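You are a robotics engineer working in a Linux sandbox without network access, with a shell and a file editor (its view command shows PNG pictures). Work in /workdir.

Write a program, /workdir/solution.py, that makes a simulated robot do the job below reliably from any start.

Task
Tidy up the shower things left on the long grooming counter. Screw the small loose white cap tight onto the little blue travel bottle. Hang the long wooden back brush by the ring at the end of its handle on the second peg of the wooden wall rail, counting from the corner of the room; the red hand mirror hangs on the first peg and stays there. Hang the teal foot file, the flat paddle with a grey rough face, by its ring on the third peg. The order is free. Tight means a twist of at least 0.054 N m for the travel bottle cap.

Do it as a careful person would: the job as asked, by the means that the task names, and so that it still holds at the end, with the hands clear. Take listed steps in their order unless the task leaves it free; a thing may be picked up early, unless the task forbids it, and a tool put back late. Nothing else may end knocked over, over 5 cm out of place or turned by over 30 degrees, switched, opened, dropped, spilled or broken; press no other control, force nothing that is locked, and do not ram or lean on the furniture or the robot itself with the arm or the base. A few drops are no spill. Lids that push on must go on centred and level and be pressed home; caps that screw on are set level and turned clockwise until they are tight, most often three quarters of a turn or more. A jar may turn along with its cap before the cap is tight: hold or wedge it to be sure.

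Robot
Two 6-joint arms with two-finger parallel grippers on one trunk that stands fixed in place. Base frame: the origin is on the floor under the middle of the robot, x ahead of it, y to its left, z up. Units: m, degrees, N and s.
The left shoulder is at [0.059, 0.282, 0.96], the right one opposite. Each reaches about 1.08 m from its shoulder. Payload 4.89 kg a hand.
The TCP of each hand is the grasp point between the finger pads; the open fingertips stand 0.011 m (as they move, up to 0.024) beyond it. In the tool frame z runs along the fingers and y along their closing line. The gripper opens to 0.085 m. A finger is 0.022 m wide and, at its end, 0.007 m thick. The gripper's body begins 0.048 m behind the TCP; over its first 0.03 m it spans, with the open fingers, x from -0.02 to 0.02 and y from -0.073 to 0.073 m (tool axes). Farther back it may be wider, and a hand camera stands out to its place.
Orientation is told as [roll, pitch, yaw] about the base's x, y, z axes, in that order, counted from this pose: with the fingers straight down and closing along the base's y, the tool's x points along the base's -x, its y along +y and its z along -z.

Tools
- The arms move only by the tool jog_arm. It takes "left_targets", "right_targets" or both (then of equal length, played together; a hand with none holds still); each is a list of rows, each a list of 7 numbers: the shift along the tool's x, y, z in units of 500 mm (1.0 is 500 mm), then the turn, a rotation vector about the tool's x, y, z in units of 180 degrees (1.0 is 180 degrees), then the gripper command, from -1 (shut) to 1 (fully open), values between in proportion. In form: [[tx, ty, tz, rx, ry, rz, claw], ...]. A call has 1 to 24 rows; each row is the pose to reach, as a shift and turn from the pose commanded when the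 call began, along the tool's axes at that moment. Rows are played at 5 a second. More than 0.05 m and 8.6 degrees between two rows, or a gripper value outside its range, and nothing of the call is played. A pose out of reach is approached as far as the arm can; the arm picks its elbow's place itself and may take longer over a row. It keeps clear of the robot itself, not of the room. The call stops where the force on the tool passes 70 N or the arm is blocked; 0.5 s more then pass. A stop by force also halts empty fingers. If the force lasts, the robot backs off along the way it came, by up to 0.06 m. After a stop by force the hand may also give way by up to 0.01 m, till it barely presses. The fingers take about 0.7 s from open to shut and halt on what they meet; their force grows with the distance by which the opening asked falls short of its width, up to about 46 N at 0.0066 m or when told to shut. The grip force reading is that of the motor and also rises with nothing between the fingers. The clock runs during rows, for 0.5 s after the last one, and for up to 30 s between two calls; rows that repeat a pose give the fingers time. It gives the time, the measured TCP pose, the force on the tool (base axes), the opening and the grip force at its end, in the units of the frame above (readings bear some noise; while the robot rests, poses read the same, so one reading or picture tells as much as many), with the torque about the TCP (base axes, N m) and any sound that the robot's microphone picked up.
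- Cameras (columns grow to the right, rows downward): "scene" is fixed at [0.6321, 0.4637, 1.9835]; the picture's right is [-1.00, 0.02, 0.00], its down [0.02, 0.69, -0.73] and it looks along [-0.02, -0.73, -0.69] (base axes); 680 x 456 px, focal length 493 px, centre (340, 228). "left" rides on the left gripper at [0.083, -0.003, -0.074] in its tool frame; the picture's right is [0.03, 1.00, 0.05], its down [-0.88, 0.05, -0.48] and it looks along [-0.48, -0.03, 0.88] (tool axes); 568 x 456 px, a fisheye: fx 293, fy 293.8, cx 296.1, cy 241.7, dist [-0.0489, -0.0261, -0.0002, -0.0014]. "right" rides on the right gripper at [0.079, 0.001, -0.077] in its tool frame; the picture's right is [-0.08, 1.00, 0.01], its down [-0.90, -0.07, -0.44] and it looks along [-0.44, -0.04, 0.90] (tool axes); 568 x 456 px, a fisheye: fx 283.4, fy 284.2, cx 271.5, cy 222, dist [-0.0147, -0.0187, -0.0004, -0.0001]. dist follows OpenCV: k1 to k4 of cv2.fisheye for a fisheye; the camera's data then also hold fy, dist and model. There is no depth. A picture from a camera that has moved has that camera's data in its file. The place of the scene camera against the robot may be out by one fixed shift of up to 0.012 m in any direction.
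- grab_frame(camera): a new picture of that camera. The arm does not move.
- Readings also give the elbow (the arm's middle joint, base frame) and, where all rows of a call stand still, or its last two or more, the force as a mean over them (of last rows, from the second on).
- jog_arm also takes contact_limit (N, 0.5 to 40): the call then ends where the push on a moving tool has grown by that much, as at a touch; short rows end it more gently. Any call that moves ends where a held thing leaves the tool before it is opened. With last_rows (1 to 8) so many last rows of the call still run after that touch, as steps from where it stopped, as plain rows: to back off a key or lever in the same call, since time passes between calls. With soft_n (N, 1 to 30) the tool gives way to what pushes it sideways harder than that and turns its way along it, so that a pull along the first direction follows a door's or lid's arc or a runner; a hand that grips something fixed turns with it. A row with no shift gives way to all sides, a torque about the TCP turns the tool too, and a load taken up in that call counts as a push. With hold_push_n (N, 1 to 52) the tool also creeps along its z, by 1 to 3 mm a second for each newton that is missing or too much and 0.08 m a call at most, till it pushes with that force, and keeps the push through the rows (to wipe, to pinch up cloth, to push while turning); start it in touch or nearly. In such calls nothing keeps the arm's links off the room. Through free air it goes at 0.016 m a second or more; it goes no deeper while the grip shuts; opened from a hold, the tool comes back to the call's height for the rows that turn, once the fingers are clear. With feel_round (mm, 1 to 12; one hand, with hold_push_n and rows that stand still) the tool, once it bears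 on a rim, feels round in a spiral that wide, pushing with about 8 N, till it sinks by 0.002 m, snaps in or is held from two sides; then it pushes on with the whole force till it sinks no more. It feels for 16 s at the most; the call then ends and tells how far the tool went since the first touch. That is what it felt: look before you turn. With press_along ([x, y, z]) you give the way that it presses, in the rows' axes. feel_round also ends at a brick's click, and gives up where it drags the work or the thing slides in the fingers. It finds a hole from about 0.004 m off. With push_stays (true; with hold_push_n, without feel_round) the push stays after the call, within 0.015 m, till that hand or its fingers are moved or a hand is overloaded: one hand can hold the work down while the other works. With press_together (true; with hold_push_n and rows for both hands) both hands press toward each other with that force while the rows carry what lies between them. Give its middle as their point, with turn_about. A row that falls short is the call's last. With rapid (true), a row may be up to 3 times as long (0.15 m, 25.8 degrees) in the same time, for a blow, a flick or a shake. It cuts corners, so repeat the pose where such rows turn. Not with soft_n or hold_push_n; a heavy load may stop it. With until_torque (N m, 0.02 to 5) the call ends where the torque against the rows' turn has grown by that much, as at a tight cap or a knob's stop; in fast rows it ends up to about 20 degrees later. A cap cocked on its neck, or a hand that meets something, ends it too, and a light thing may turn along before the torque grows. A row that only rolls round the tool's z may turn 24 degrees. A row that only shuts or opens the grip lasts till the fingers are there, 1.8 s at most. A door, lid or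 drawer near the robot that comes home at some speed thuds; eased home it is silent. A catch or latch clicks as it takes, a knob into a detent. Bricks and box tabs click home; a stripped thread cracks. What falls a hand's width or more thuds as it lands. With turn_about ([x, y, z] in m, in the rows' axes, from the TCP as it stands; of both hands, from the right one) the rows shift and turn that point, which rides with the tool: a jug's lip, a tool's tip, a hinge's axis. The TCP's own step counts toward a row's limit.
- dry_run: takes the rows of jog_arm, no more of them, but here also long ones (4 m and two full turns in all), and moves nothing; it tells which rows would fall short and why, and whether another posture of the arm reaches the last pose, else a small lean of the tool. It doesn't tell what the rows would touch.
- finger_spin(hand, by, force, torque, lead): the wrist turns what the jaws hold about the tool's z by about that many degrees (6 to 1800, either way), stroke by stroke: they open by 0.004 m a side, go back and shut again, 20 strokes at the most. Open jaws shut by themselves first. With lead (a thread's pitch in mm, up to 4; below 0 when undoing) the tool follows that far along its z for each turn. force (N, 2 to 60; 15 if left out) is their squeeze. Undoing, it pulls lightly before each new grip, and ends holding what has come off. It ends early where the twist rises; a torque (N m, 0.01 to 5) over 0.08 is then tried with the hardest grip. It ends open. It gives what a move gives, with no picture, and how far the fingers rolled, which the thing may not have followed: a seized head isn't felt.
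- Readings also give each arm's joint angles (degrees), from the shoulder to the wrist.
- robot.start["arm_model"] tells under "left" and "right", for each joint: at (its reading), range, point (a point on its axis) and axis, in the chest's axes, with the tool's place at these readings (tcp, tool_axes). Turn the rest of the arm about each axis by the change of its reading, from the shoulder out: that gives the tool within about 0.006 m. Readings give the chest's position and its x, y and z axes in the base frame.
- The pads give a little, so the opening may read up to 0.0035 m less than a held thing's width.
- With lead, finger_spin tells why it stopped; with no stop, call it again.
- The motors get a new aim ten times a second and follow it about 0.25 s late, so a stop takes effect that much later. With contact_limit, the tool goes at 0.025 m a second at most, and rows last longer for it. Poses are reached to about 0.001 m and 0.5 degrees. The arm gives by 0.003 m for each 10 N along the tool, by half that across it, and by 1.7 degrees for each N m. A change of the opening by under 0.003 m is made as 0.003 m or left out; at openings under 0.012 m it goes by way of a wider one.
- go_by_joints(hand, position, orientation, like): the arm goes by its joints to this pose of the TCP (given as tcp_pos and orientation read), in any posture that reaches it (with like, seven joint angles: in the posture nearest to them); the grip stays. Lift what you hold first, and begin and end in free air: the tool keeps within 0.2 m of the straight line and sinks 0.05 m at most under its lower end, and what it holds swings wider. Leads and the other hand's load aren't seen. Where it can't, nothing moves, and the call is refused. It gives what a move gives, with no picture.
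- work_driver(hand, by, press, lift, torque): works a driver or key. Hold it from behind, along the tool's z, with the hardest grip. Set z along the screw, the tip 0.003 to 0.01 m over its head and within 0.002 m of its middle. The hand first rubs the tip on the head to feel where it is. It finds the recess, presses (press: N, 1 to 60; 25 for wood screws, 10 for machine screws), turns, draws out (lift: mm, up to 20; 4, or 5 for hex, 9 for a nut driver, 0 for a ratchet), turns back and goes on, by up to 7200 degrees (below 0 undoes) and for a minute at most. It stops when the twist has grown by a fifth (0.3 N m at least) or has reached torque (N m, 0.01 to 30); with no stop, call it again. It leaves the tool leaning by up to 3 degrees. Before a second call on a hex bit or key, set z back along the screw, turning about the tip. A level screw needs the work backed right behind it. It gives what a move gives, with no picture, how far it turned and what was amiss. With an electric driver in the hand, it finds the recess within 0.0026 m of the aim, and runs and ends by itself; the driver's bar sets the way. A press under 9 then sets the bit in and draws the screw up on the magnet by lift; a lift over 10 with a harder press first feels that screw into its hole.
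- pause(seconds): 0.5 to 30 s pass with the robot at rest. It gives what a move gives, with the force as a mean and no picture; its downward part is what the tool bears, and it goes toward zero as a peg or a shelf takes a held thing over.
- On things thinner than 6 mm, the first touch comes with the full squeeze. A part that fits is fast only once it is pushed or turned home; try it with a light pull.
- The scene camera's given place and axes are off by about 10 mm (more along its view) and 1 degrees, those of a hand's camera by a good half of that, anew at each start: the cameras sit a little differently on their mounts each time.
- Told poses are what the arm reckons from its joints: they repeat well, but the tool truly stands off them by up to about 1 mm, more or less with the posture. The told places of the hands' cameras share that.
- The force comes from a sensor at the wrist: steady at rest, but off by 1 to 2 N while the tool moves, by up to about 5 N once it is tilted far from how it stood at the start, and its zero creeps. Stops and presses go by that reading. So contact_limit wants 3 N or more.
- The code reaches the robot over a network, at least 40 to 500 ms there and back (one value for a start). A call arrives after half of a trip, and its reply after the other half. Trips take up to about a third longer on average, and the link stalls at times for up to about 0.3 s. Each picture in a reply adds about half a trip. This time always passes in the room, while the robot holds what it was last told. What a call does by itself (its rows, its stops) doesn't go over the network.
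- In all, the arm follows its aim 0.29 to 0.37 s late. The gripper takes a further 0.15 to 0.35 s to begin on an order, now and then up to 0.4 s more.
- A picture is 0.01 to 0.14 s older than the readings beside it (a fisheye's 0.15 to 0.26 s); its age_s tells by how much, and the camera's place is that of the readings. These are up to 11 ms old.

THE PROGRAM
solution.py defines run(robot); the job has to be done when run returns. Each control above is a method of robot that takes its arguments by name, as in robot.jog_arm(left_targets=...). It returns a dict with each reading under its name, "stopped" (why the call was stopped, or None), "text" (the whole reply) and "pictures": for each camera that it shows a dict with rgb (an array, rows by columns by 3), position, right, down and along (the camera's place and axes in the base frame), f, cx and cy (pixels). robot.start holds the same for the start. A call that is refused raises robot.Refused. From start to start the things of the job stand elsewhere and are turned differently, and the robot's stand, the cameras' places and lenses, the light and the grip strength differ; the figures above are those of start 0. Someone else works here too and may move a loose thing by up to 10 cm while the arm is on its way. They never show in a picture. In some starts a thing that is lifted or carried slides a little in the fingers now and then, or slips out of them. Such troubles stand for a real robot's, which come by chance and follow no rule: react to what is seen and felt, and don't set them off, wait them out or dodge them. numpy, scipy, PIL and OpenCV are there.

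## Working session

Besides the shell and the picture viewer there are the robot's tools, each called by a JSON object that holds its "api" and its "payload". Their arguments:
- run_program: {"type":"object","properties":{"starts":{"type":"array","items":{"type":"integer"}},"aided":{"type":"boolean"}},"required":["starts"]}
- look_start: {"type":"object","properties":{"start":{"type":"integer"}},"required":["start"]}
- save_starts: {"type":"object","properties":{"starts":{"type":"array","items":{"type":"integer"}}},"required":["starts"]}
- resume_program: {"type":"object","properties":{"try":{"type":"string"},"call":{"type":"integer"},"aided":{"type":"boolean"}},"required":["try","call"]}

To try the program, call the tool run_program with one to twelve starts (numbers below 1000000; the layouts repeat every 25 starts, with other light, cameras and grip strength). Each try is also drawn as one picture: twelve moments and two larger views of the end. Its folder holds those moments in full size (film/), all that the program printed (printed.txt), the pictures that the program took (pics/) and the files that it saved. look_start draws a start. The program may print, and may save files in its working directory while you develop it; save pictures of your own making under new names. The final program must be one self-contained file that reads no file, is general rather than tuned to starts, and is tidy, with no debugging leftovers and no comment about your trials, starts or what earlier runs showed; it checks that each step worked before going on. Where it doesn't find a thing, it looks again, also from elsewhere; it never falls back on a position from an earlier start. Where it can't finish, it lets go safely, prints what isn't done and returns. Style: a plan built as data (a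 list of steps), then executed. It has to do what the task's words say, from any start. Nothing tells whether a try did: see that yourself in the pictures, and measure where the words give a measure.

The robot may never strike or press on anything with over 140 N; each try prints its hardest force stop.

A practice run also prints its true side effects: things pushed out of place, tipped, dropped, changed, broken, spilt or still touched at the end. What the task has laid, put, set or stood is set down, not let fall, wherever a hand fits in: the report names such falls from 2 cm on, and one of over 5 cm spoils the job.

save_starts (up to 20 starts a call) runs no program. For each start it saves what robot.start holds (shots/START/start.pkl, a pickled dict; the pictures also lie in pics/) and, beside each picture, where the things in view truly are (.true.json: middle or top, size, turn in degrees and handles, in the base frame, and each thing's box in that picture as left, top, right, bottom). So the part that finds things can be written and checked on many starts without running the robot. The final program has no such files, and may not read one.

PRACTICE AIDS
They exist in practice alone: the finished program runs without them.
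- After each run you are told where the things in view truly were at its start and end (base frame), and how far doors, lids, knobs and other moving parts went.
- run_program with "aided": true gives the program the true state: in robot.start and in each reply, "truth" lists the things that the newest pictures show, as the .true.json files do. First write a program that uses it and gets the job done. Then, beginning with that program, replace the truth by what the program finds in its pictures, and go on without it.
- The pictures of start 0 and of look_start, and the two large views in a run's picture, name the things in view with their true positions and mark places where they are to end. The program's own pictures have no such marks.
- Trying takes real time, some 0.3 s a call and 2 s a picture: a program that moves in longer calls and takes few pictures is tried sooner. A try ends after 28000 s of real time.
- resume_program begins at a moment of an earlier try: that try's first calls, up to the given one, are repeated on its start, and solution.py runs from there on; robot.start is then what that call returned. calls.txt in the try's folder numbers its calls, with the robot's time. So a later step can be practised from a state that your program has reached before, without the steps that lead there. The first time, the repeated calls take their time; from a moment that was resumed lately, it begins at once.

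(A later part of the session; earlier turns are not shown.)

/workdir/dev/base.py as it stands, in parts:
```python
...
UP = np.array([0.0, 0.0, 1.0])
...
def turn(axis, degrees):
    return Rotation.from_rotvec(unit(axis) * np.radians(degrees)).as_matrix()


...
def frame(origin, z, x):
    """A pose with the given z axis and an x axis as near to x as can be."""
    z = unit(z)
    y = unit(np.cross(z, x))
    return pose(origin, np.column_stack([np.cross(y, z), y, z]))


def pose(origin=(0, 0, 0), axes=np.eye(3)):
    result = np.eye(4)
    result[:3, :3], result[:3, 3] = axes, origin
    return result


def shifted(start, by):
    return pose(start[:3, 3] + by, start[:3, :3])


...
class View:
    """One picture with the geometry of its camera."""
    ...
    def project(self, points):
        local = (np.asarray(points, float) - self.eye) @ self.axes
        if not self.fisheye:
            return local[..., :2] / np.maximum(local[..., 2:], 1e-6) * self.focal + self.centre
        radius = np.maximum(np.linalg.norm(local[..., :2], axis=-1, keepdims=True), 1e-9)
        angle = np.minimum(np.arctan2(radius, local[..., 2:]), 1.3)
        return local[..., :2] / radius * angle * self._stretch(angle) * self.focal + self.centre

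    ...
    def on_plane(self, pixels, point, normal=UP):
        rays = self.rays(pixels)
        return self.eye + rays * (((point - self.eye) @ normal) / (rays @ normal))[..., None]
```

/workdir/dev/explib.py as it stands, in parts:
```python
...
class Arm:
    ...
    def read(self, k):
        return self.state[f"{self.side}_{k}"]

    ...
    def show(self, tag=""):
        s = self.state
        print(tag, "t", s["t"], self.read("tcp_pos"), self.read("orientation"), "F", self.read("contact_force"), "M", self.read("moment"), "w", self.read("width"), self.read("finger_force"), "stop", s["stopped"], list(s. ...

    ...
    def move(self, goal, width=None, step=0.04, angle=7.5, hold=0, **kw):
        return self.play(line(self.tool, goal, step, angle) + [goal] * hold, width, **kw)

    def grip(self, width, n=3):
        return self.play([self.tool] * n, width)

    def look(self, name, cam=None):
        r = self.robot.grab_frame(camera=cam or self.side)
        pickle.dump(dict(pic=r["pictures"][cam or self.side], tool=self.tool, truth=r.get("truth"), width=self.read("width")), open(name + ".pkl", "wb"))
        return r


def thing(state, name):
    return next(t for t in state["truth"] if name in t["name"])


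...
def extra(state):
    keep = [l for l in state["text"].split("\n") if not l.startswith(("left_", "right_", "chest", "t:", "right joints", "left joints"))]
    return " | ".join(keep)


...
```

```bash
cd /workdir/dev && cat > t2.py <<'EOF'
from base import *
import pickle, itertools, time
from scipy.optimize import least_squares
names=['a0','a1','cap1','bot1','bot2','brush1','brush2','file1','file2']
D=[pickle.load(open(f'../runs/002_start0/{n}.pkl','rb')) for n in names]
V=[View(d['pic']) for d in D]
for d,v in zip(D,V):
    M=np.linalg.inv(d['tool'])@pose(v.eye,v.axes); print(np.round(M[:3,3],4),np.round(Rotation.from_matrix(M[:3,:3]).as_rotvec(degrees=True),2),d['pic']['age_s'])
def ortho(v,z,c,half,res):
    g=np.arange(-half,half,res); X,Y=np.meshgrid(g+c[0],g+c[1]); P=np.stack([X,Y,np.full_like(X,z)],-1)
    uv=v.project(P).astype(np.float32)
    return cv2.remap(v.rgb,uv[...,0],uv[...,1],cv2.INTER_CUBIC),P,uv
t=time.time()
sift=cv2.SIFT_create(3000,contrastThreshold=0.008)
F=[]
for v in V:
    im,P,uv=ortho(v,0.86,(0.8,-0.25),0.35,0.001)
    k,d=sift.detectAndCompute(cv2.cvtColor(im,cv2.COLOR_RGB2GRAY),None)
    p=np.array([a.pt for a in k])-0.25; w=np.c_[p*0.001+[0.45,-0.6],np.full(len(p),0.86)]
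    F.append((v.project(w),w,d))
pairs=[]
for i,j in itertools.combinations(range(len(V)),2):
    m=cv2.BFMatcher().knnMatch(F[i][2],F[j][2],k=2)
    m=np.array([(a.queryIdx,a.trainIdx) for a,b in m if a.distance<0.75*b.distance])
    ok=np.linalg.norm(F[i][1][m[:,0]]-F[j][1][m[:,1]],axis=1)<0.04
    m=m[ok]; print(i,j,len(m),end='; ')
    pairs.append((i,j,F[i][0][m[:,0]],F[j][0][m[:,1]]))
print(time.time()-t)
import copy
def fix(v,x):
    w=copy.copy(v); w.eye=v.eye+v.axes@x[:3]; w.axes=v.axes@Rotation.from_rotvec(x[3:6]).as_matrix()
    if len(x)>7: w.focal=v.focal*(1+x[7]); w.centre=v.centre+x[8:10]*300; w.dist=v.dist+[x[10],0,0,0]
    return w
def res(x):
    W=[fix(v,x) for v in V]; p=np.array([0,0,x[6]])
    return np.concatenate([(W[j].project(W[i].on_plane(a,p))-b).ravel() for i,j,a,b in pairs])
for n in (7,11):
    x=np.zeros(n); x[6]=0.86
    for fs in (5,1,0.5):
        x=least_squares(res,x,loss='cauchy',f_scale=fs,x_scale=0.01).x
    r=res(x); print(np.round(x,4),np.median(abs(r)),(abs(r)<1).mean())
    print([ (i,j,*np.round(np.median(fix(V[j],x).project(fix(V[i],x).on_plane(a,np.array([0,0,x[6]])))-b,axis=0),1).tolist()) for i,j,a,b in pairs if len(a)>30][:14])
    if n==7: np.save('x7.npy',x)
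x=np.load('x7.npy')
W=[fix(v,x) for v in V]
out=[]
for i,z,c in ((2,x[6]+0.013,(0.74,-0.13)),(4,x[6]+0.013,(0.74,-0.13)),(3,x[6]+0.081,(0.861,-0.082)),(4,x[6]+0.081,(0.861,-0.082)),(6,x[6]+0.009,(0.863,-0.24)),(8,x[6]+0.009,(0.718,-0.287))):
    im=ortho(W[i],z,c,0.025,0.0001)[0].copy()
    for k in range(0,500,50):
        im[k,::4]=0; im[::4,k]=0
    out.append(im)
cv2.imwrite('../pics/z.png',np.vstack([np.hstack(out[:3]),np.hstack(out[3:])])[...,::-1])
EOF
python3 t2.py
```

```text
[ 0.0803  0.     -0.0774] [-19.66 -21.55  92.6 ] 0.205
[ 0.0799  0.0001 -0.0772] [-19.64 -21.68  92.58] 0.2
[ 0.0801 -0.0004 -0.0773] [-19.67 -21.57  92.64] 0.174
[ 0.0799  0.0003 -0.0772] [-19.67 -21.6   92.66] 0.195
[ 0.0802  0.0004 -0.0772] [-19.56 -21.62  92.68] 0.198
[ 0.08   0.    -0.078] [-19.54 -21.48  92.52] 0.18
[ 0.0798  0.0001 -0.0772] [-19.41 -21.4   92.67] 0.204
[ 0.0802 -0.     -0.0775] [-19.39 -21.55  92.55] 0.188
[ 0.0802  0.0004 -0.0777] [-19.36 -21.47  92.62] 0.196
0 1 63; 0 2 24; 0 3 16; 0 4 22; 0 5 11; 0 6 9; 0 7 22; 0 8 10; 1 2 39; 1 3 35; 1 4 44; 1 5 16; 1 6 21; 1 7 42; 1 8 22; 2 3 36; 2 4 39; 2 5 2; 2 6 13; 2 7 9; 2 8 12; 3 4 161; 3 5 15; 3 6 20; 3 7 23; 3 8 33; 4 5 12; 4 6 18; 4 7 26; 4 8 37; 5 6 47; 5 7 64; 5 8 151; 6 7 39; 6 8 26; 7 8 61; 3.4987449645996094
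[ 4.400e-03  2.900e-03 -1.250e-02 -1.000e-04 -7.800e-03 -4.700e-03
  8.556e-01] 0.5617647914818917 0.6612903225806451
[(0, 1, -0.0, 0.1), (1, 2, -0.0, 0.1), (1, 3, -0.0, -0.1), (1, 4, -0.1, 0.2), (1, 7, 0.3, 0.2), (2, 3, 0.1, -0.2), (2, 4, 0.1, -0.0), (3, 4, 0.1, 0.2), (3, 8, 0.1, -0.4), (4, 8, 0.1, -0.1), (5, 6, -0.1, -1.0), (5, 7, -0.1, -0.1), (5, 8, 7.2, -9.9), (6, 7, 0.2, 0.3)]
[ 4.400e-03  2.900e-03 -1.230e-02 -2.000e-03 -8.500e-03 -4.700e-03
  8.552e-01  4.000e-04 -8.000e-04  1.900e-03  5.000e-04] 0.5525893196867173 0.6625
[(0, 1, 0.0, 0.0), (1, 2, 0.0, 0.0), (1, 3, -0.1, -0.1), (1, 4, -0.1, 0.1), (1, 7, 0.2, 0.2), (2, 3, 0.1, -0.2), (2, 4, 0.1, -0.0), (3, 4, 0.1, 0.2), (3, 8, 0.1, -0.5), (4, 8, 0.1, -0.1), (5, 6, -0.1, -1.0), (5, 7, -0.1, -0.1), (5, 8, 7.4, -10.0), (6, 7, 0.2, 0.2)]
```

View /workdir/pics/z.png

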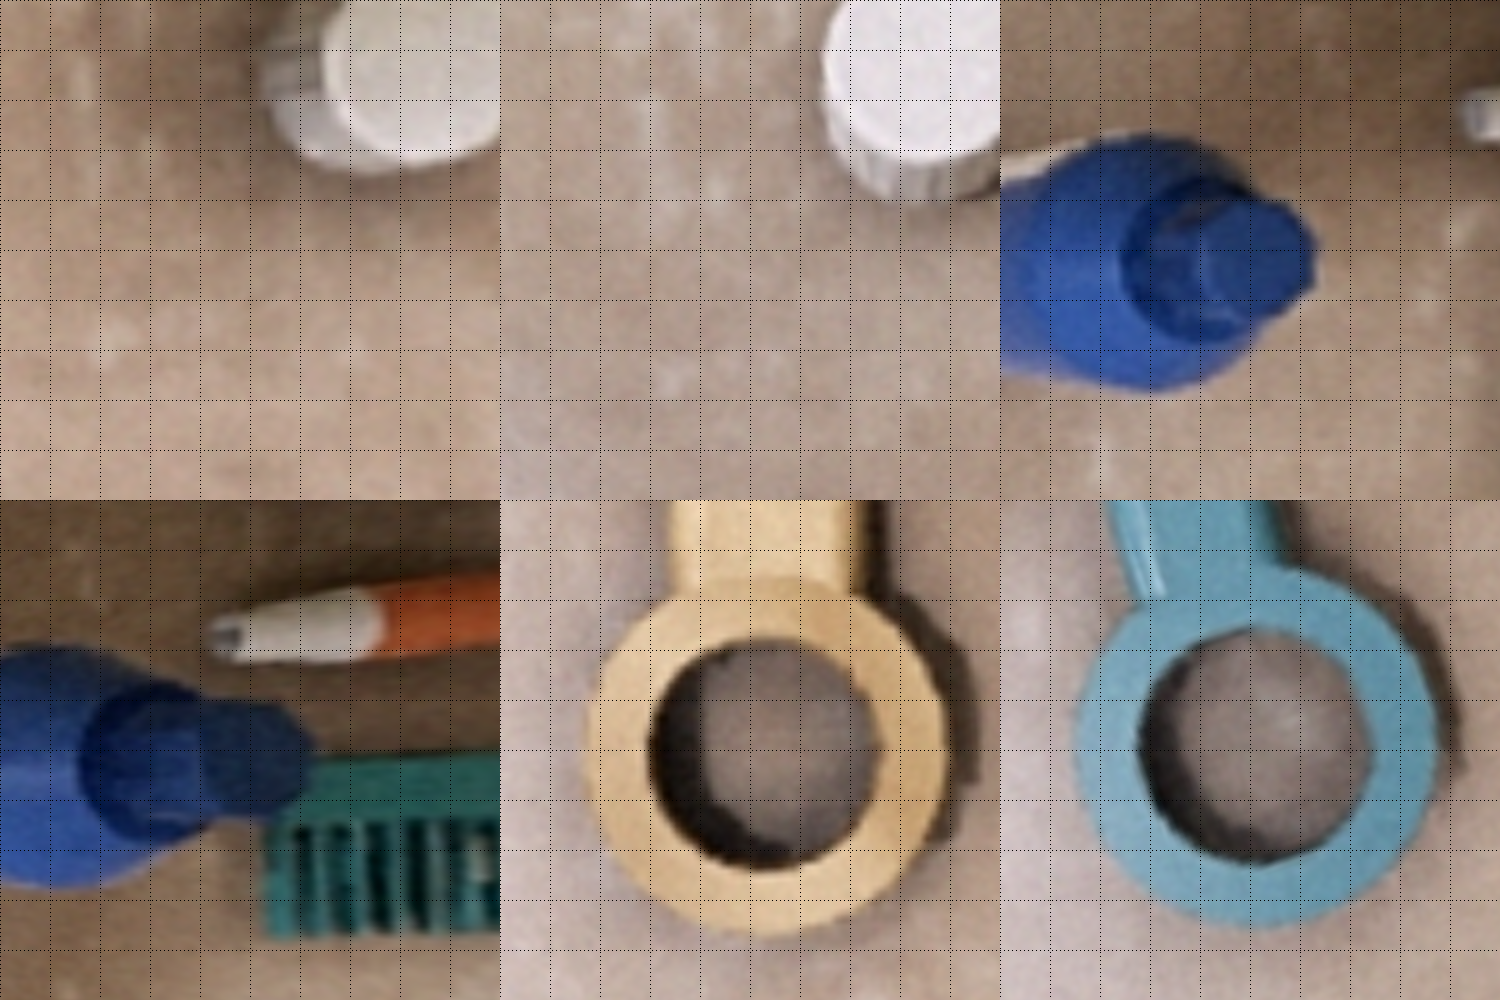

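```bash
cd /workdir/dev && cat > e3.py <<'EOF'


def run(robot):
    R = Arm(robot, "right")
    z0 = 0.858
    D = lambda x, y, z: frame((x, y, z), -UP, (-1, 0, 0))
    R.move(D(0.7, -0.1, 1.1), 0.0)
    R.move(D(0.7, -0.1, z0 + 0.035), hold=1); R.show("above")
    R.move(D(0.7, -0.1, z0 + 0.015), step=0.001, contact_limit=3); R.show("touch"); print(extra(R.state))
    R.state = robot.pause(seconds=1); R.show("pause"); print(R.state["text"])
    R.move(D(0.7, -0.1, z0 + 0.06), 0.035)
    cap = (0.7567, -0.1484)
    R.move(D(*cap, z0 + 0.06), hold=1); R.look("c1")
    R.move(D(*cap, z0 + 0.027), step=0.01, hold=1); R.show("down"); R.look("c2")
    R.grip(0.016, 4); R.show("grip"); R.look("c3")
    R.move(D(*cap, z0 + 0.14), hold=1); R.show("up"); R.look("c4")
    b = (0.8615, -0.081)
    R.move(D(*b, z0 + 0.14), hold=1); R.look("c5")
    R.move(D(*b, z0 + 0.027 + 0.081 + 0.004), hold=1); R.show("over"); R.look("c6")
    R.move(D(*b, z0 + 0.027 + 0.081 - 0.014), step=0.001, contact_limit=3); R.show("on"); print(extra(R.state)); R.look("c7")
    R.state = robot.pause(seconds=1); R.show("pause")
    R.state = robot.finger_spin(hand="right", by=720, force=20, torque=0.07, lead=2); R.show("spin"); print(extra(R.state))
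    print(R.look("c8")["truth"])
    R.move(shifted(R.tool, UP * 0.06), 0.04); R.look("c9")
EOF
cat base.py explib.py e3.py > ../solution.py
```

```text
(no output)
```

{"api": "run_program", "payload": {"starts": [0], "aided": true}}

```text
start 0: the program ran to its end; ended at 92 s after 24 calls; force stops 0; side effects: travel shampoo/cap tipped; travel shampoo/cap on the floor; picture: runs/004_start0/film.png
truly, at the start (base frame, m): travel shampoo bottle middle [0.861, -0.082, 0.898], turned 27.0 degrees; back brush middle [0.866, -0.389, 0.87], turned -89.0 degrees; second peg top [0.962, -0.682, 1.342], turned 176.0 degrees; pumice foot file middle [0.697, -0.367, 0.862], turned -105.0 degrees; third peg top [0.853, -0.674, 1.342], turned 176.0 degrees
truly, at the end (base frame, m): travel shampoo bottle middle [0.861, -0.08, 0.898], turned 26.0 degrees; back brush middle [0.866, -0.389, 0.87], turned -89.0 degrees; second peg top [0.962, -0.682, 1.342], turned 176.0 degrees; pumice foot file middle [0.697, -0.367, 0.862], turned -105.0 degrees; third peg top [0.853, -0.674, 1.342], turned 176.0 degrees; sponge middle [0.972, -0.186, 0.873]; bangle middle [0.983, 0.028, 0.863], turned -4.0 degrees; comb middle [1.036, -0.071, 0.86], turned -91.0 degrees; toothbrush middle [1.033, -0.116, 0.866], turned -96.0 degrees; rinse cup middle [1.091, 0.065, 0.9], turned -94.0 degrees; measuring jug middle [1.021, 0.188, 0.925], turned 66.0 degrees; gel nail tip stand middle [1.057, -0.309, 0.873], turned -4.0 degrees; gel nail tip stand middle [1.055, -0.344, 0.873], turned -4.0 degrees; toothbrush head middle [1.239, -0.104, 1.054], turned -94.0 degrees; gel nail tip stand middle [1.052, -0.38, 0.873], turned -4.0 degrees; electric toothbrush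 middle [1.239, -0.104, 0.954], turned -94.0 degrees
truly, parts that move: counter right door turns from 0 (shut) to 95 (open) degrees: 17.2 at the start, 17.2 to 17.2 on the way, 17.2 at the end; curling iron clamp turns from 0 (shut) to 22 (open) degrees: -0 at the start, -0 to -0 on the way, -0 at the end
, 0.9528] [-0.5, -0.3, 0.0] F [0.4, 0.1, 0.4] M [0.02, 0.08, 0.0] w 0.0196 0.1 stop None []
fingers rolled: 720.0 | strokes: 6
[{'name': 'travel shampoo bottle', 'centre': [0.861, -0.08, 0.898], 'size': [0.03, 0.03, 0.081], 'yaw': 26.0, 'tilt': 0, 'foot_top_z': [0.858, 0.939]}, {'name': 'back brush', 'centre': [0.866, -0.389, 0.87], 'size': [0.336, 0.062, 0.025], 'yaw': -89.0, 'tilt': 0, 'foot_top_z': [0.858, 0.883], 'handles': [[0.865, -0.36, 0.862]]}, {'name': 'second peg', 'top': [0.962, -0.682, 1.342], 'size': [0.008, 0.06], 'yaw': 176.0}, {'name': 'pumice foot file', 'centre': [0.697, -0.367, 0.862], 'size': [0.202, 0.042, 0.009], 'yaw': -105.0, 'tilt': 0, 'foot_top_z': [0.858, 0.867], 'handles': [[0.703, -0.343, 0.862]]}, {'name': 'third peg', 'top': [0.853, -0.674, 1.342], 'size': [0.008, 0.06], 'yaw': 176.0}, {'name': 'sponge', 'centre': [0.972, -0.186, 0.873], 'corners': [[1.001, -0.137, 0.874], [0.94, -0.139, 0.874], [0.942, -0.236, 0.874], [1.004, -0.234, 0.871]], 'top_z': 0.887}, {'name': 'bangle', 'centre': [0.983, 0.028, 0.863], 'size': [0.066, 0.066, 0.01], 'yaw': -4.0, 'tilt': 0, 'foot_top_z': [0.858, 0.868]}, {'name': 'comb', 'centre': [1.036, -0.071, 0.86], 'size': [0.032, 0.17, 0.005], 'yaw': -91.0, 'tilt': 0, 'foot_top_z': [0.858, 0.863]}, {'name': 'toothbrush', 'centre': [1.033, -0.116, 0.866], 'size': [0.011, 0.185, 0.016], 'yaw': -96.0, 'tilt': 0, 'foot_top_z': [0.858, 0.874]}, {'name': 'rinse cup', 'centre': [1.091, 0.065, 0.9], 'size': [0.072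, 0.068, 0.085], 'yaw': -94.0, 'tilt': 0, 'foot_top_z': [0.858, 0.943]}, {'name': 'gel nail tip stand', 'centre': [1.057, -0.309, 0.873], 'size': [0.028, 0.028, 0.031], 'yaw': -4.0, 'tilt': 0, 'foot_top_z': [0.858, 0.889]}, {'name': 'measuring jug', 'centre': [1.021, 0.188, 0.925], 'size': [0.096, 0.139, 0.135], 'yaw': 66.0, 'tilt': 0, 'foot_top_z': [0.858, 0.993], 'handles': [[0.966, 0.213, 0.935]]}, {'name': 'gel nail tip stand', 'centre': [1.055, -0.344, 0.873], 'size': [0.028, 0.028, 0.031], 'yaw': -4.0, 'tilt': 0, 'foot_top_z': [0.858, 0.889]}, {'name': 'gel nail tip stand', 'centre': [1.052, -0.38, 0.873], 'size': [0.028, 0.028, 0.031], 'yaw': -4.0, 'tilt': 0, 'foot_top_z': [0.858, 0.889]}, {'name': 'electric toothbrush', 'centre': [1.239, -0.104, 0.954], 'size': [0.029, 0.029, 0.168], 'yaw': -94.0, 'tilt': 0, 'foot_top_z': [0.87, 1.038]}, {'name': 'electric toothbrush', 'centre': [1.243, -0.05, 0.954], 'size': [0.029, 0.029, 0.168], 'yaw': -94.0, 'tilt': 0, 'foot_top_z': [0.87, 1.038]}]
```

```bash
cd /workdir; grep -v -E "^(left_|chest|\[\{)" runs/004_start0/printed.txt | cut -c1-400; cat > dev/mont.py <<'EOF'
import pickle,cv2,sys,numpy as np
# usage: mont.py run cols scale crop(l,t,r,b|-) names...
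run,cols,scale,crop=sys.argv[1],int(sys.argv[2]),float(sys.argv[3]),sys.argv[4]
import glob
run=glob.glob(f'/workdir/runs/{run}_*')[0]
ims=[]
for n in sys.argv[5:]:
    im=cv2.imread(glob.glob(f'{run}/pics/{n}_*.png')[0])[...,::-1] if n.isdigit() else pickle.load(open(f'{run}/{n}.pkl','rb'))['pic']['rgb']
    if crop!='-':
        l,t,r,b=map(int,crop.split(',')); im=im[t:b,l:r]
    else: im=im[:,:568]
    im=cv2.resize(np.ascontiguousarray(im),None,fx=scale,fy=scale,interpolation=cv2.INTER_CUBIC if scale>1 else cv2.INTER_AREA)
    cv2.putText(im,n,(3,14),0,0.5,(255,255,0),1); ims.append(im)
while len(ims)%cols: ims.append(ims[0]*0)
cv2.imwrite('/workdir/pics/z.png',np.vstack([np.hstack(ims[i:i+cols]) for i in range(0,len(ims),cols)])[...,::-1])
EOF
python3 dev/mont.py 004 5 2 200,220,360,420 c1 c2 c3 c4 c5 c6 c7 c8 c9
```

```text
above t 6.5 [0.6996, -0.0999, 0.8936] [0.1, 0.0, -0.1] F [0.5, 0.2, 0.4] M [-0.01, 0.04, 0.02] w 0.0 36.9 stop None []
touch t 10.4 [0.6998, -0.1003, 0.8804] [0.1, 0.0, -0.1] F [0.7, 0.0, 1.2] M [0.0, 0.14, 0.01] w 0.0 36.8 stop stopped in row 16 (right hand): the force on the tool changed by as much as was asked; the commanded pose now lies on the row's line, as far along as the tool got []
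stopped in row 16 (right hand): the force on the tool changed by as much as was asked; the commanded pose now lies on the row's line, as far along as the tool got
pause t 12.4 [0.6998, -0.1003, 0.8805] [0.1, 0.0, -0.1] F [0.9, 0.2, 0.8] M [-0.02, 0.14, 0.0] w 0.0 37.8 stop None []
t: 12.4
right_tcp_pos: [0.6998, -0.1003, 0.8805]
right_orientation: [0.1, 0.0, -0.1]
right_contact_force: [0.9, 0.2, 0.8]
right_mean force: [0.8, 0.19, 0.88]
right_moment: [-0.02, 0.14, 0.0]
right_width: 0.0
right_finger_force: 37.8
right_joint angles: [15.7, 36.6, 0.0, 80.5, 117.1, 89.9, 15.9]
right_elbow: [0.302, -0.3449, 1.3008]
down t 18.5 [0.7566, -0.1481, 0.885] [0.1, 0.1, -0.1] F [0.4, 0.6, 0.2] M [-0.08, 0.07, 0.03] w 0.0347 0.0 stop None []
grip t 21.6 [0.7567, -0.1481, 0.8851] [0.1, 0.0, -0.1] F [0.3, 0.6, 0.4] M [-0.08, 0.06, 0.03] w 0.02 17.4 stop None []
up t 24.2 [0.7555, -0.1484, 0.9982] [0.1, 0.1, -0.1] F [0.4, 0.2, -0.1] M [-0.02, 0.07, -0.03] w 0.0145 0.1 stop stopped in row 4 (right hand): the held thing left the tool; the commanded pose is now the measured one []
over t 28.9 [0.8617, -0.081, 0.9698] [0.1, 0.1, -0.1] F [0.6, 0.3, 0.3] M [-0.04, 0.09, 0.01] w 0.0161 0.1 stop None []
on t 34.2 [0.8615, -0.081, 0.952] [0.0, -0.4, 0.4] F [0.1, 0.3, 0.6] M [-0.02, 0.04, 0.01] w 0.0161 0.1 stop None []

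pause t 36.7 [0.8615, -0.0811, 0.952] [0.1, -0.4, 0.4] F [0.1, 0.4, 0.6] M [-0.04, 0.03, 0.02] w 0.0161 0.0 stop None []
spin t 88.6 [0.8616, -0.0807, 0.9528] [-0.5, -0.3, 0.0] F [0.4, 0.1, 0.4] M [0.02, 0.08, 0.0] w 0.0196 0.1 stop None []
fingers rolled: 720.0 | strokes: 6
```

View /workdir/pics/z.png

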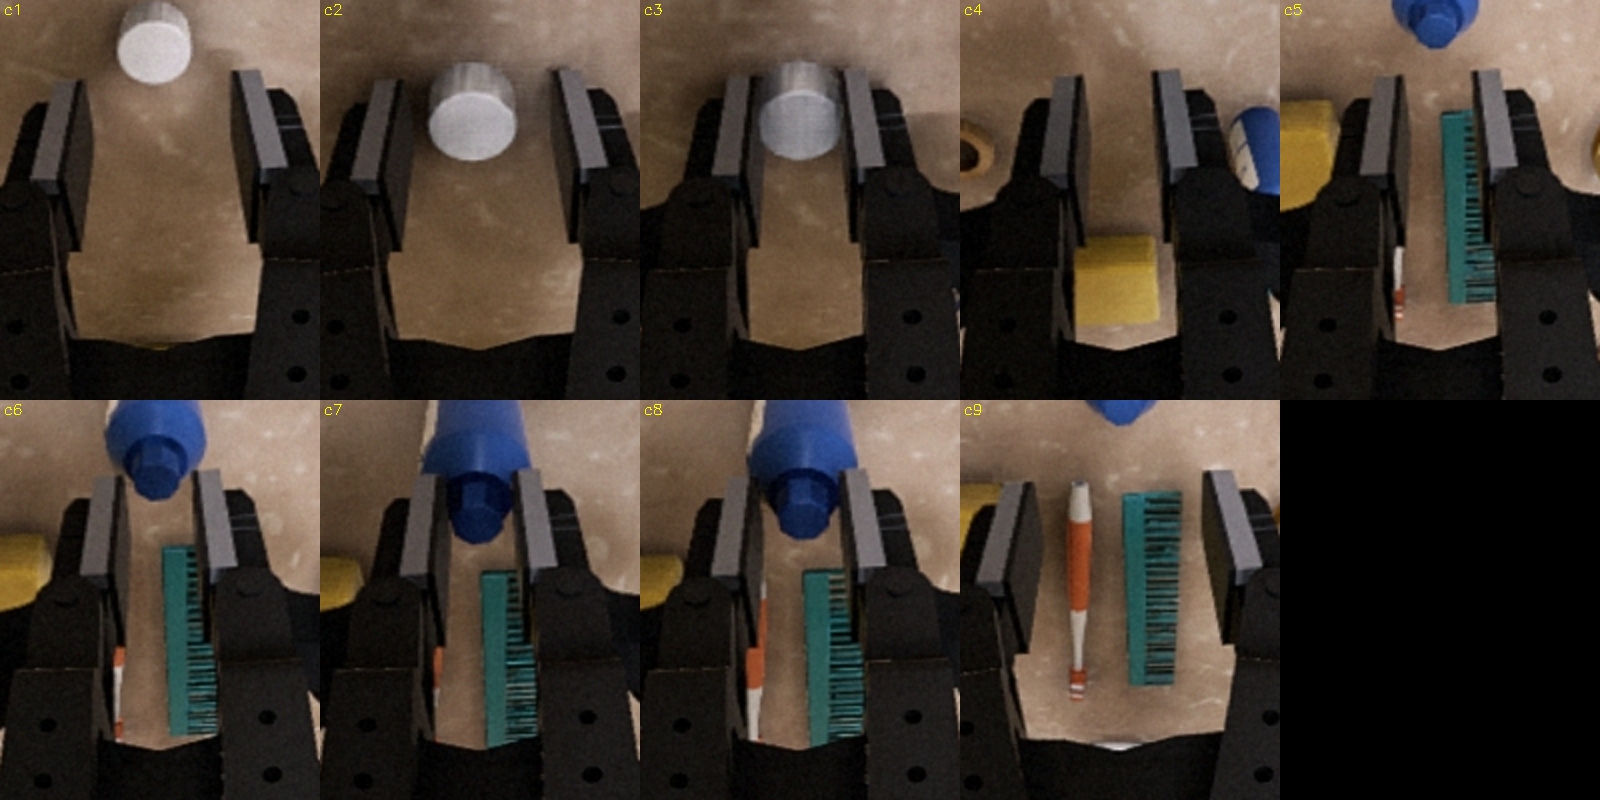

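```bash
cd /workdir; cat runs/004_start0/calls.txt | tr '\n' ';'; ls runs/004_start0/film; python3 dev/mont.py 004 3 1 - c4 c5 c6
cd dev; cat > e4.py <<'EOF'


def run(robot):
    R = Arm(robot, "right")
    z0 = 0.858
    D = lambda x, y, z: frame((x, y, z), -UP, (-1, 0, 0))
    cap = (0.7567, -0.1484)
    R.claw = 0.035 / 0.0425 - 1
    R.move(D(*cap, z0 + 0.025), step=0.01, hold=1); R.show("down")
    R.grip(0.0, 4); R.show("grip"); R.look("c3")
    b = (0.8615, -0.081)
    for tag, goal in (("up", D(*cap, z0 + 0.045)), ("near", D(b[0] - 0.04, b[1], z0 + 0.045)), ("rise", D(b[0] - 0.04, b[1], z0 + 0.115)), ("over", D(*b, z0 + 0.115))):
        stop = R.move(goal, step=0.01, hold=1); R.show(tag)
        if stop:
            R.look("x1"); R.look("x2"); R.look("x3")
            return
    R.look("c6")
    R.move(D(*b, z0 + 0.025 + 0.081 - 0.014), step=0.001, contact_limit=3); R.show("on"); print(extra(R.state)); R.look("c7")
    R.state = robot.pause(seconds=1); R.show("pause")
    R.state = robot.finger_spin(hand="right", by=720, force=20, torque=0.07, lead=2); R.show("spin"); print(extra(R.state))
    print(thing(R.look("c8"), "bottle"))
    R.grip(0.04)
    R.move(shifted(R.tool, UP * 0.04), 0.04); R.look("c9")
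EOF
cat base.py explib.py e4.py > ../solution.py
```

```text
1 4.0 s jog_arm;2 6.5 s jog_arm;3 10.4 s jog_arm;4 12.4 s pause;5 14.2 s jog_arm;6 15.9 s jog_arm;7 16.3 s grab_frame;8 18.5 s jog_arm;9 18.9 s grab_frame;10 21.6 s jog_arm;11 22.0 s grab_frame;12 24.2 s jog_arm;13 24.6 s grab_frame;14 26.8 s jog_arm;15 27.2 s grab_frame;16 28.9 s jog_arm;17 29.4 s grab_frame;18 34.2 s jog_arm;19 34.6 s grab_frame;20 36.7 s pause;21 88.6 s finger_spin;22 89.0 s grab_frame;23 91.3 s jog_arm;24 91.7 s grab_frame;00_0s.png
01_6s.png
02_6s.png
03_12s.png
04_19s.png
05_24s.png
06_24s.png
07_29s.png
08_35s.png
09_89s.png
10_89s.png
11_92s.png
```

View /workdir/pics/z.png

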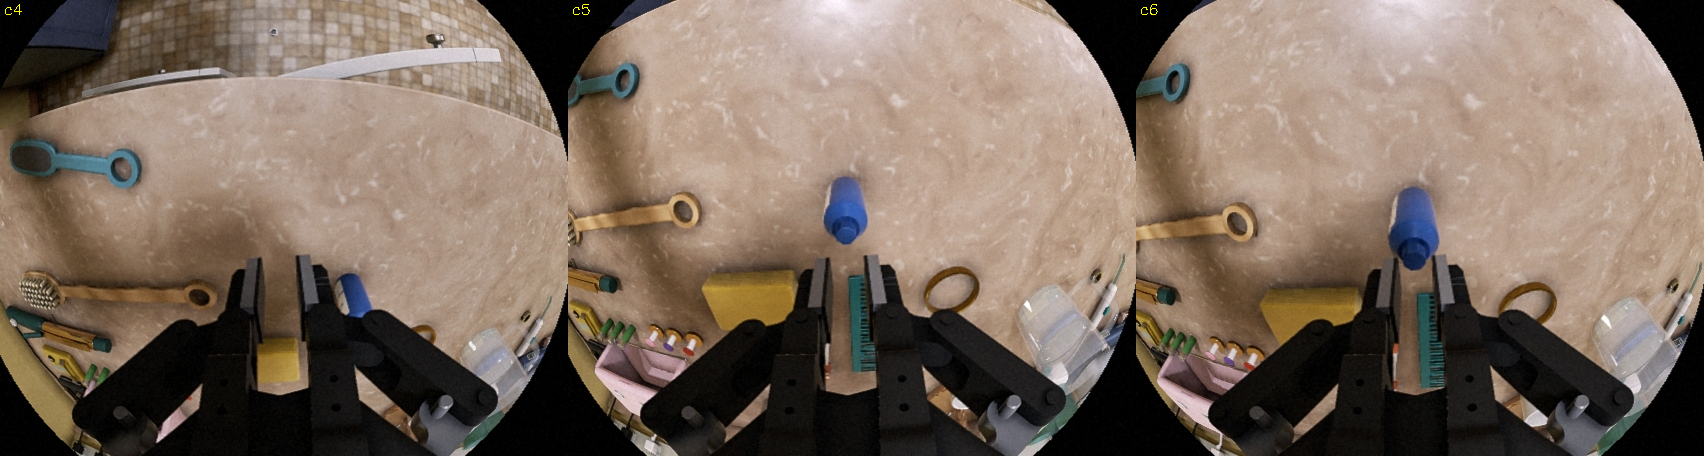

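{"api": "resume_program", "payload": {"try": "runs/004_start0", "call": 9, "aided": true}}

```text
start 0: the program ran to its end; ended at 65 s after 16 calls; force stops 0; side effects: travel shampoo/cap tipped; picture: runs/005_start0/film.png
truly, at the start (base frame, m): travel shampoo bottle middle [0.861, -0.082, 0.898], turned 27.0 degrees; back brush middle [0.866, -0.389, 0.87], turned -89.0 degrees; second peg top [0.962, -0.682, 1.342], turned 176.0 degrees; pumice foot file middle [0.697, -0.367, 0.862], turned -105.0 degrees; third peg top [0.853, -0.674, 1.342], turned 176.0 degrees
truly, at the end (base frame, m): travel shampoo bottle middle [0.861, -0.082, 0.898], turned 27.0 degrees; back brush middle [0.866, -0.389, 0.87], turned -89.0 degrees; second peg top [0.962, -0.682, 1.342], turned 176.0 degrees; pumice foot file middle [0.697, -0.367, 0.862], turned -105.0 degrees; third peg top [0.853, -0.674, 1.342], turned 176.0 degrees; travel bottle cap middle [0.801, -0.055, 0.867], turned 31.0 degrees; sponge middle [0.972, -0.186, 0.873]; bangle middle [0.983, 0.028, 0.863], turned -4.0 degrees; comb middle [1.036, -0.071, 0.86], turned -91.0 degrees; toothbrush middle [1.033, -0.116, 0.866], turned -96.0 degrees; rinse cup middle [1.091, 0.065, 0.9], turned -94.0 degrees; measuring jug middle [1.021, 0.188, 0.925], turned 66.0 degrees; gel nail tip stand middle [1.057, -0.309, 0.873], turned -4.0 degrees; gel nail tip stand middle [1.055, -0.344, 0.873], turned -4.0 degrees; electric toothbrush power button middle [1.229, -0.049, 0.975], slid to -0.0 (shut 0.0, open 0.003); toothbrush head middle [1.239, -0.104, 1.054], turned -94.0 degrees
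truly, parts that move: counter right door turns from 0 (shut) to 95 (open) degrees: 17.2 at the start, 17.2 to 17.2 on the way, 17.2 at the end; electric toothbrush power button slides from 0 (shut) to 3 (open) mm: -0 at the start, -0 to -0 on the way, -0 at the end
down t 20.6 [0.7567, -0.1481, 0.8829] [0.1, 0.0, -0.1] F [0.2, 0.1, 0.6] M [0.0, 0.02, 0.0] w 0.0347 0.0 stop None []
grip t 23.0 [0.7564, -0.1491, 0.8833] [0.1, 0.0, -0.1] F [0.4, 0.2, 0.6] M [-0.03, 0.07, 0.01] w 0.02 45.9 stop None []
up t 25.3 [0.7564, -0.1479, 0.9024] [0.1, 0.1, -0.1] F [0.5, 0.5, -1.0] M [-0.03, 0.08, 0.0] w 0.02 45.8 stop None []
near t 28.5 [0.8211, -0.0807, 0.9028] [0.0, -0.4, 0.4] F [0.2, 0.8, 0.1] M [-0.09, 0.02, 0.0] w 0.02 46.0 stop None []
rise t 31.4 [0.8218, -0.0807, 0.9732] [0.0, 0.1, -0.1] F [0.8, 0.5, -0.8] M [-0.04, 0.1, -0.01] w 0.02 45.9 stop None []
over t 33.4 [0.8617, -0.081, 0.9731] [0.0, 0.1, -0.1] F [-0.3, 0.7, -0.1] M [-0.07, -0.03, 0.0] w 0.02 45.9 stop None []
on t 36.5 [0.8615, -0.0808, 0.9688] [0.0, 0.1, -0.1] F [0.3, 0.2, 1.2] M [0.01, 0.04, 0.02] w 0.02 46.0 stop stopped in row 8 (right hand): the force on the tool changed by as much as was asked; the commanded pose now lies on the row's line, as far along as the tool got []
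stopped in row 8 (right hand): the force on the tool changed by as much as was asked; the commanded pose now lies on the row's line, as far along as the tool got
pause t 39.0 [0.8615, -0.0808, 0.9688] [0.0, 0.1, -0.1] F [-0.1, 0.3, 1.0] M [-0.02, 0.0, 0.03] w 0.02 45.6 stop None []
spin t 60.1 [0.8614, -0.0807, 0.9663] [-0.3, 0.3, 39.7] F [-0.2, 0.2, 0.6] M [0.0, -0.01, 0.01] w 0.0 37.2 stop the grip shut on nothing []
fingers rolled: 140.0 | strokes: 2 | stopped: the grip shut on nothing
{'name': 'travel shampoo bottle', 'centre': [0.861, -0.082, 0.898], 'size': [0.03, 0.03, 0.081], 'yaw': 27.0, 'tilt': 0, 'foot_top_z': [0.858, 0.939]}
```

```bash
cd /workdir; python3 dev/mont.py 005 5 3 220,220,340,350 c3 c6 c7 c8 c9; python3 -c "
import pickle
for n in ['c3','c6','c7','c8','c9']:
    print(n,[t for t in pickle.load(open(f'runs/005_start0/{n}.pkl','rb'))['truth'] if 'cap' in t['name']])
"; cat runs/005_start0/calls.txt | tr '\n' ';'
```

```text
c3 [{'name': 'travel bottle cap', 'centre': [0.758, -0.149, 0.864], 'size': [0.021, 0.02, 0.014], 'yaw': -4.0, 'tilt': 0, 'foot_top_z': [0.858, 0.871]}]
c6 [{'name': 'travel bottle cap', 'centre': [0.863, -0.081, 0.95], 'size': [0.021, 0.02, 0.014], 'yaw': 0.0, 'tilt': 1, 'foot_top_z': [0.943, 0.957]}]
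c7 [{'name': 'travel bottle cap', 'centre': [0.863, -0.081, 0.945], 'size': [0.021, 0.02, 0.014], 'yaw': 0.0, 'tilt': 1, 'foot_top_z': [0.939, 0.952]}]
c8 [{'name': 'travel bottle cap', 'centre': [0.801, -0.055, 0.867], 'size': [0.021, 0.02, 0.014], 'yaw': 31.0, 'tilt': 85, 'foot_top_z': [0.857, 0.878]}]
c9 [{'name': 'travel bottle cap', 'centre': [0.801, -0.055, 0.867], 'size': [0.021, 0.02, 0.014], 'yaw': 31.0, 'tilt': 85, 'foot_top_z': [0.857, 0.878]}]
1 4.0 s jog_arm;2 6.5 s jog_arm;3 10.4 s jog_arm;4 12.4 s pause;5 14.2 s jog_arm;6 15.9 s jog_arm;7 16.3 s grab_frame;8 18.5 s jog_arm;9 18.9 s grab_frame;10 20.6 s jog_arm;11 23.0 s jog_arm;12 23.5 s grab_frame;13 25.3 s jog_arm;14 28.5 s jog_arm;15 31.4 s jog_arm;16 33.4 s jog_arm;17 33.9 s grab_frame;18 36.5 s jog_arm;19 37.0 s grab_frame;20 39.0 s pause;21 60.1 s finger_spin;22 60.5 s grab_frame;23 62.9 s jog_arm;24 64.1 s jog_arm;25 64.5 s grab_frame;
```

View /workdir/pics/z.png

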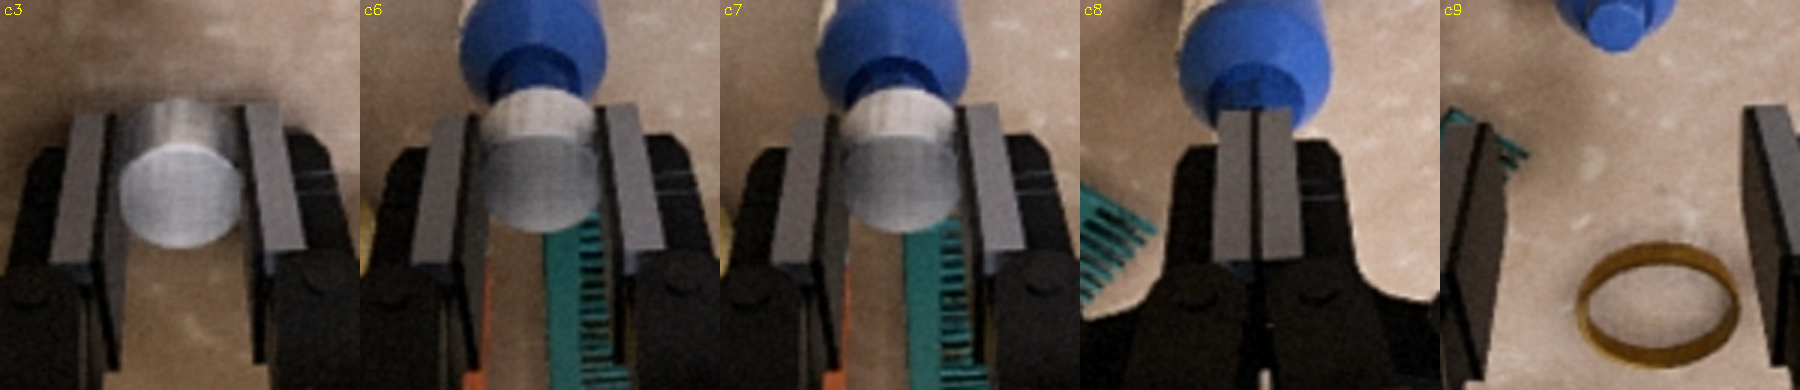

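```bash
cd /workdir/dev; cat >> explib.py <<'EOF'


def tell(r, *names):
    for t in r["truth"]:
        if any(n in t["name"] for n in names):
            print("    ", t["name"], t.get("centre"), "yaw", t.get("yaw"), "tilt", t.get("tilt"), t.get("foot_top_z"), {k: v for k, v in t.items() if k not in ("name", "centre", "yaw", "tilt", "foot_top_z", "size", "box")})
EOF
cat > e5.py <<'EOF'


def run(robot):
    R = Arm(robot, "right")
    z0 = 0.858
    D = lambda x, y, z: frame((x, y, z), -UP, (-1, 0, 0))
    b = (0.860, -0.0815)
    R.move(D(*b, z0 + 0.115), hold=1); R.show("over"); tell(R.look("c6"), "bottle")
    R.move(D(*b, z0 + 0.025 + 0.081 - 0.014), step=0.0007, contact_limit=3); R.show("on"); tell(R.look("c7"), "bottle")
    for k in range(8):
        R.move(R.tool @ pose(axes=turn(UP, 20)), angle=5, hold=2, hold_push_n=5); R.show("turn"); print(extra(R.state)); tell(R.state, "bottle")
    R.state = robot.finger_spin(hand="right", by=720, force=20, torque=0.07, lead=2); R.show("spin"); print(extra(R.state))
    tell(R.look("c8"), "bottle")
    R.grip(0.04)
    R.move(shifted(R.tool, UP * 0.04), 0.04); R.look("c9")
EOF
cat base.py explib.py e5.py > ../solution.py
```

```text
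(no output)
```

{"api": "resume_program", "payload": {"try": "runs/005_start0", "call": 17, "aided": true}}

```text
start 0: the program ran to its end; ended at 125 s after 17 calls; force stops 0; side effects: none; picture: runs/006_start0/film.png
truly, at the start (base frame, m): travel shampoo bottle middle [0.861, -0.082, 0.898], turned 27.0 degrees; back brush middle [0.866, -0.389, 0.87], turned -89.0 degrees; second peg top [0.962, -0.682, 1.342], turned 176.0 degrees; pumice foot file middle [0.697, -0.367, 0.862], turned -105.0 degrees; third peg top [0.853, -0.674, 1.342], turned 176.0 degrees
truly, at the end (base frame, m): travel shampoo bottle middle [0.859, -0.083, 0.898], turned 138.0 degrees; back brush middle [0.866, -0.389, 0.87], turned -89.0 degrees; second peg top [0.962, -0.682, 1.342], turned 176.0 degrees; pumice foot file middle [0.697, -0.367, 0.862], turned -105.0 degrees; third peg top [0.853, -0.674, 1.342], turned 176.0 degrees; travel bottle cap middle [0.859, -0.083, 0.936], turned -164.0 degrees; sponge middle [0.972, -0.186, 0.873]; bangle middle [0.983, 0.028, 0.863], turned -4.0 degrees; comb middle [1.036, -0.071, 0.86], turned -91.0 degrees; toothbrush middle [1.033, -0.116, 0.866], turned -96.0 degrees; rinse cup middle [1.091, 0.065, 0.9], turned -94.0 degrees; measuring jug middle [1.021, 0.188, 0.925], turned 66.0 degrees; gel nail tip stand middle [1.057, -0.309, 0.873], turned -4.0 degrees; gel nail tip stand middle [1.055, -0.344, 0.873], turned -4.0 degrees; gel nail tip stand middle [1.052, -0.38, 0.873], turned -4.0 degrees; electric toothbrush middle [1.239, -0.104, 0.954], turned -94.0 degrees
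avel shampoo bottle [0.861, -0.082, 0.898] yaw 27.0 tilt 0 [0.858, 0.939] {}
     travel bottle cap [0.861, -0.082, 0.939] yaw -24.0 tilt 0 [0.932, 0.946] {}
turn t 45.8 [0.8601, -0.0814, 0.9573] [0.0, -0.1, -39.8] F [-0.1, 0.6, 3.9] M [-0.09, -0.01, -0.01] w 0.02 45.7 stop None []

     travel shampoo bottle [0.861, -0.082, 0.898] yaw 26.0 tilt 0 [0.858, 0.939] {}
     travel bottle cap [0.861, -0.082, 0.939] yaw -44.0 tilt 0 [0.932, 0.945] {}
turn t 48.3 [0.8602, -0.0815, 0.9571] [0.3, -0.1, -59.7] F [-0.1, 0.1, 5.7] M [-0.03, 0.13, 0.01] w 0.02 45.4 stop None []

     travel shampoo bottle [0.861, -0.082, 0.898] yaw 26.0 tilt 0 [0.858, 0.939] {}
     travel bottle cap [0.861, -0.082, 0.938] yaw -63.0 tilt 0 [0.932, 0.945] {}
turn t 50.5 [0.8602, -0.0814, 0.9569] [0.3, 0.0, -80.0] F [0.6, -0.4, 5.2] M [0.04, -0.09, 0.0] w 0.02 45.4 stop None []

     travel shampoo bottle [0.861, -0.082, 0.898] yaw 26.0 tilt 0 [0.858, 0.939] {}
     travel bottle cap [0.861, -0.082, 0.938] yaw -84.0 tilt 0 [0.931, 0.945] {}
turn t 53.0 [0.8605, -0.0815, 0.9567] [0.3, 0.0, -99.7] F [0.8, 0.1, 5.1] M [-0.04, 0.08, -0.01] w 0.02 45.5 stop None []

     travel shampoo bottle [0.861, -0.082, 0.898] yaw 25.0 tilt 0 [0.858, 0.939] {}
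     travel bottle cap [0.861, -0.082, 0.938] yaw -103.0 tilt 0 [0.931, 0.945] {}
turn t 55.2 [0.8603, -0.0817, 0.9565] [0.4, 0.1, -120.0] F [1.1, -0.3, 4.5] M [0.01, 0.0, -0.02] w 0.02 45.4 stop None []

     travel shampoo bottle [0.86, -0.083, 0.898] yaw 24.0 tilt 0 [0.858, 0.939] {}
     travel bottle cap [0.86, -0.083, 0.938] yaw -124.0 tilt 0 [0.931, 0.945] {}
turn t 57.8 [0.8601, -0.082, 0.9564] [0.5, 0.0, -139.6] F [0.9, -0.1, 5.5] M [-0.1, -0.09, 0.0] w 0.02 46.0 stop None []

     travel shampoo bottle [0.86, -0.082, 0.898] yaw 23.0 tilt 0 [0.858, 0.939] {}
     travel bottle cap [0.86, -0.082, 0.938] yaw -143.0 tilt 0 [0.931, 0.944] {}
turn t 60.0 [0.8601, -0.0821, 0.9562] [0.5, 0.1, -160.0] F [1.7, -0.4, 3.5] M [-0.14, 0.13, 0.0] w 0.02 45.6 stop None []

     travel shampoo bottle [0.86, -0.082, 0.898] yaw 23.0 tilt 0 [0.858, 0.939] {}
     travel bottle cap [0.859, -0.082, 0.937] yaw -164.0 tilt 0 [0.931, 0.944] {}
spin t 119.7 [0.8605, -0.0809, 0.9552] [0.5, -0.2, 20.0] F [0.7, -0.2, -0.3] M [0.03, 0.09, 0.0] w 0.0297 0.0 stop None []
fingers rolled: 720.0 | strokes: 6
     travel shampoo bottle [0.859, -0.083, 0.898] yaw 138.0 tilt 0 [0.858, 0.939] {}
     travel bottle cap [0.859, -0.083, 0.936] yaw -164.0 tilt 0 [0.929, 0.943] {}
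```

```bash
cd /workdir/dev; head -n 8 ../runs/006_start0/printed.txt | cut -c1-200; cat ../runs/006_start0/calls.txt | tail -n 8 | tr '\n' ';'
cat > e6.py <<'EOF'


def run(robot):
    R = Arm(robot, "right")
    def rep(tag):
        r = robot.grab_frame(camera="right")
        b, c = thing(r, "shampoo bottle"), thing(r, "bottle cap")
        print(tag, R.read("tcp_pos"), R.read("orientation")[2], "F", R.read("contact_force"), "Mz", R.read("moment")[2], "w", R.read("width"), "| b", b["centre"][:2], b["yaw"], b["tilt"], "cap", c["centre"][2], "rel", (c["yaw"] - b["yaw"]) % 360, extra(R.state)[:80])
    rep("start")
    R.grip(0.032)
    R.move(R.tool @ pose(axes=turn(UP, -150)))
    R.move(R.tool @ pose(axes=turn(UP, -120)), hold=1)
    R.grip(0.0); rep("regrip")
    for push, a in ((10, 40), (10, 30), (10, 20), (10, 20), (10, 20), (20, 20), (20, 20), (30, 20), (30, 20), (40, 20), (40, 20)):
        R.move(R.tool @ pose(axes=turn(UP, a)), angle=4, hold=2, hold_push_n=push); rep(f"push {push}")
    for k in range(5):
        R.state = robot.pause(seconds=0.5); print(R.read("moment"), R.read("contact_force"))
    R.grip(0.04); rep("open")
    for k in range(5):
        R.state = robot.pause(seconds=0.5); print(R.read("moment"), R.read("contact_force"))
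    R.move(shifted(R.tool, UP * 0.04), 0.04); R.look("c9")
EOF
cat base.py explib.py e6.py > ../solution.py
```

```text
over t 35.5 [0.86, -0.0817, 0.9727] [0.0, 0.0, -0.1] F [0.1, 0.3, -0.1] M [-0.04, 0.02, 0.01] w 0.02 45.8 stop None []
     travel shampoo bottle [0.861, -0.082, 0.898] yaw 27.0 tilt 0 [0.858, 0.939] {}
     travel bottle cap [0.861, -0.081, 0.954] yaw -4.0 tilt 0 [0.947, 0.961] {}
on t 40.5 [0.8595, -0.0817, 0.9639] [0.0, 0.1, -0.1] F [0.9, 0.0, 1.0] M [-0.01, 0.1, 0.0] w 0.02 45.9 stop stopped in row 17 (right hand): the force on the tool changed by as much as was asked; the c
     travel shampoo bottle [0.861, -0.082, 0.898] yaw 27.0 tilt 0 [0.858, 0.939] {}
     travel bottle cap [0.861, -0.082, 0.945] yaw -4.0 tilt 0 [0.938, 0.952] {}
turn t 43.6 [0.8598, -0.0817, 0.9576] [0.1, -0.2, -19.8] F [0.6, 0.0, 3.2] M [-0.04, 0.16, 0.01] w 0.02 45.6 stop None []

27 55.2 s jog_arm;28 57.8 s jog_arm;29 60.0 s jog_arm;30 119.7 s finger_spin;31 120.0 s grab_frame;32 122.3 s jog_arm;33 123.9 s jog_arm;34 124.3 s grab_frame;
```

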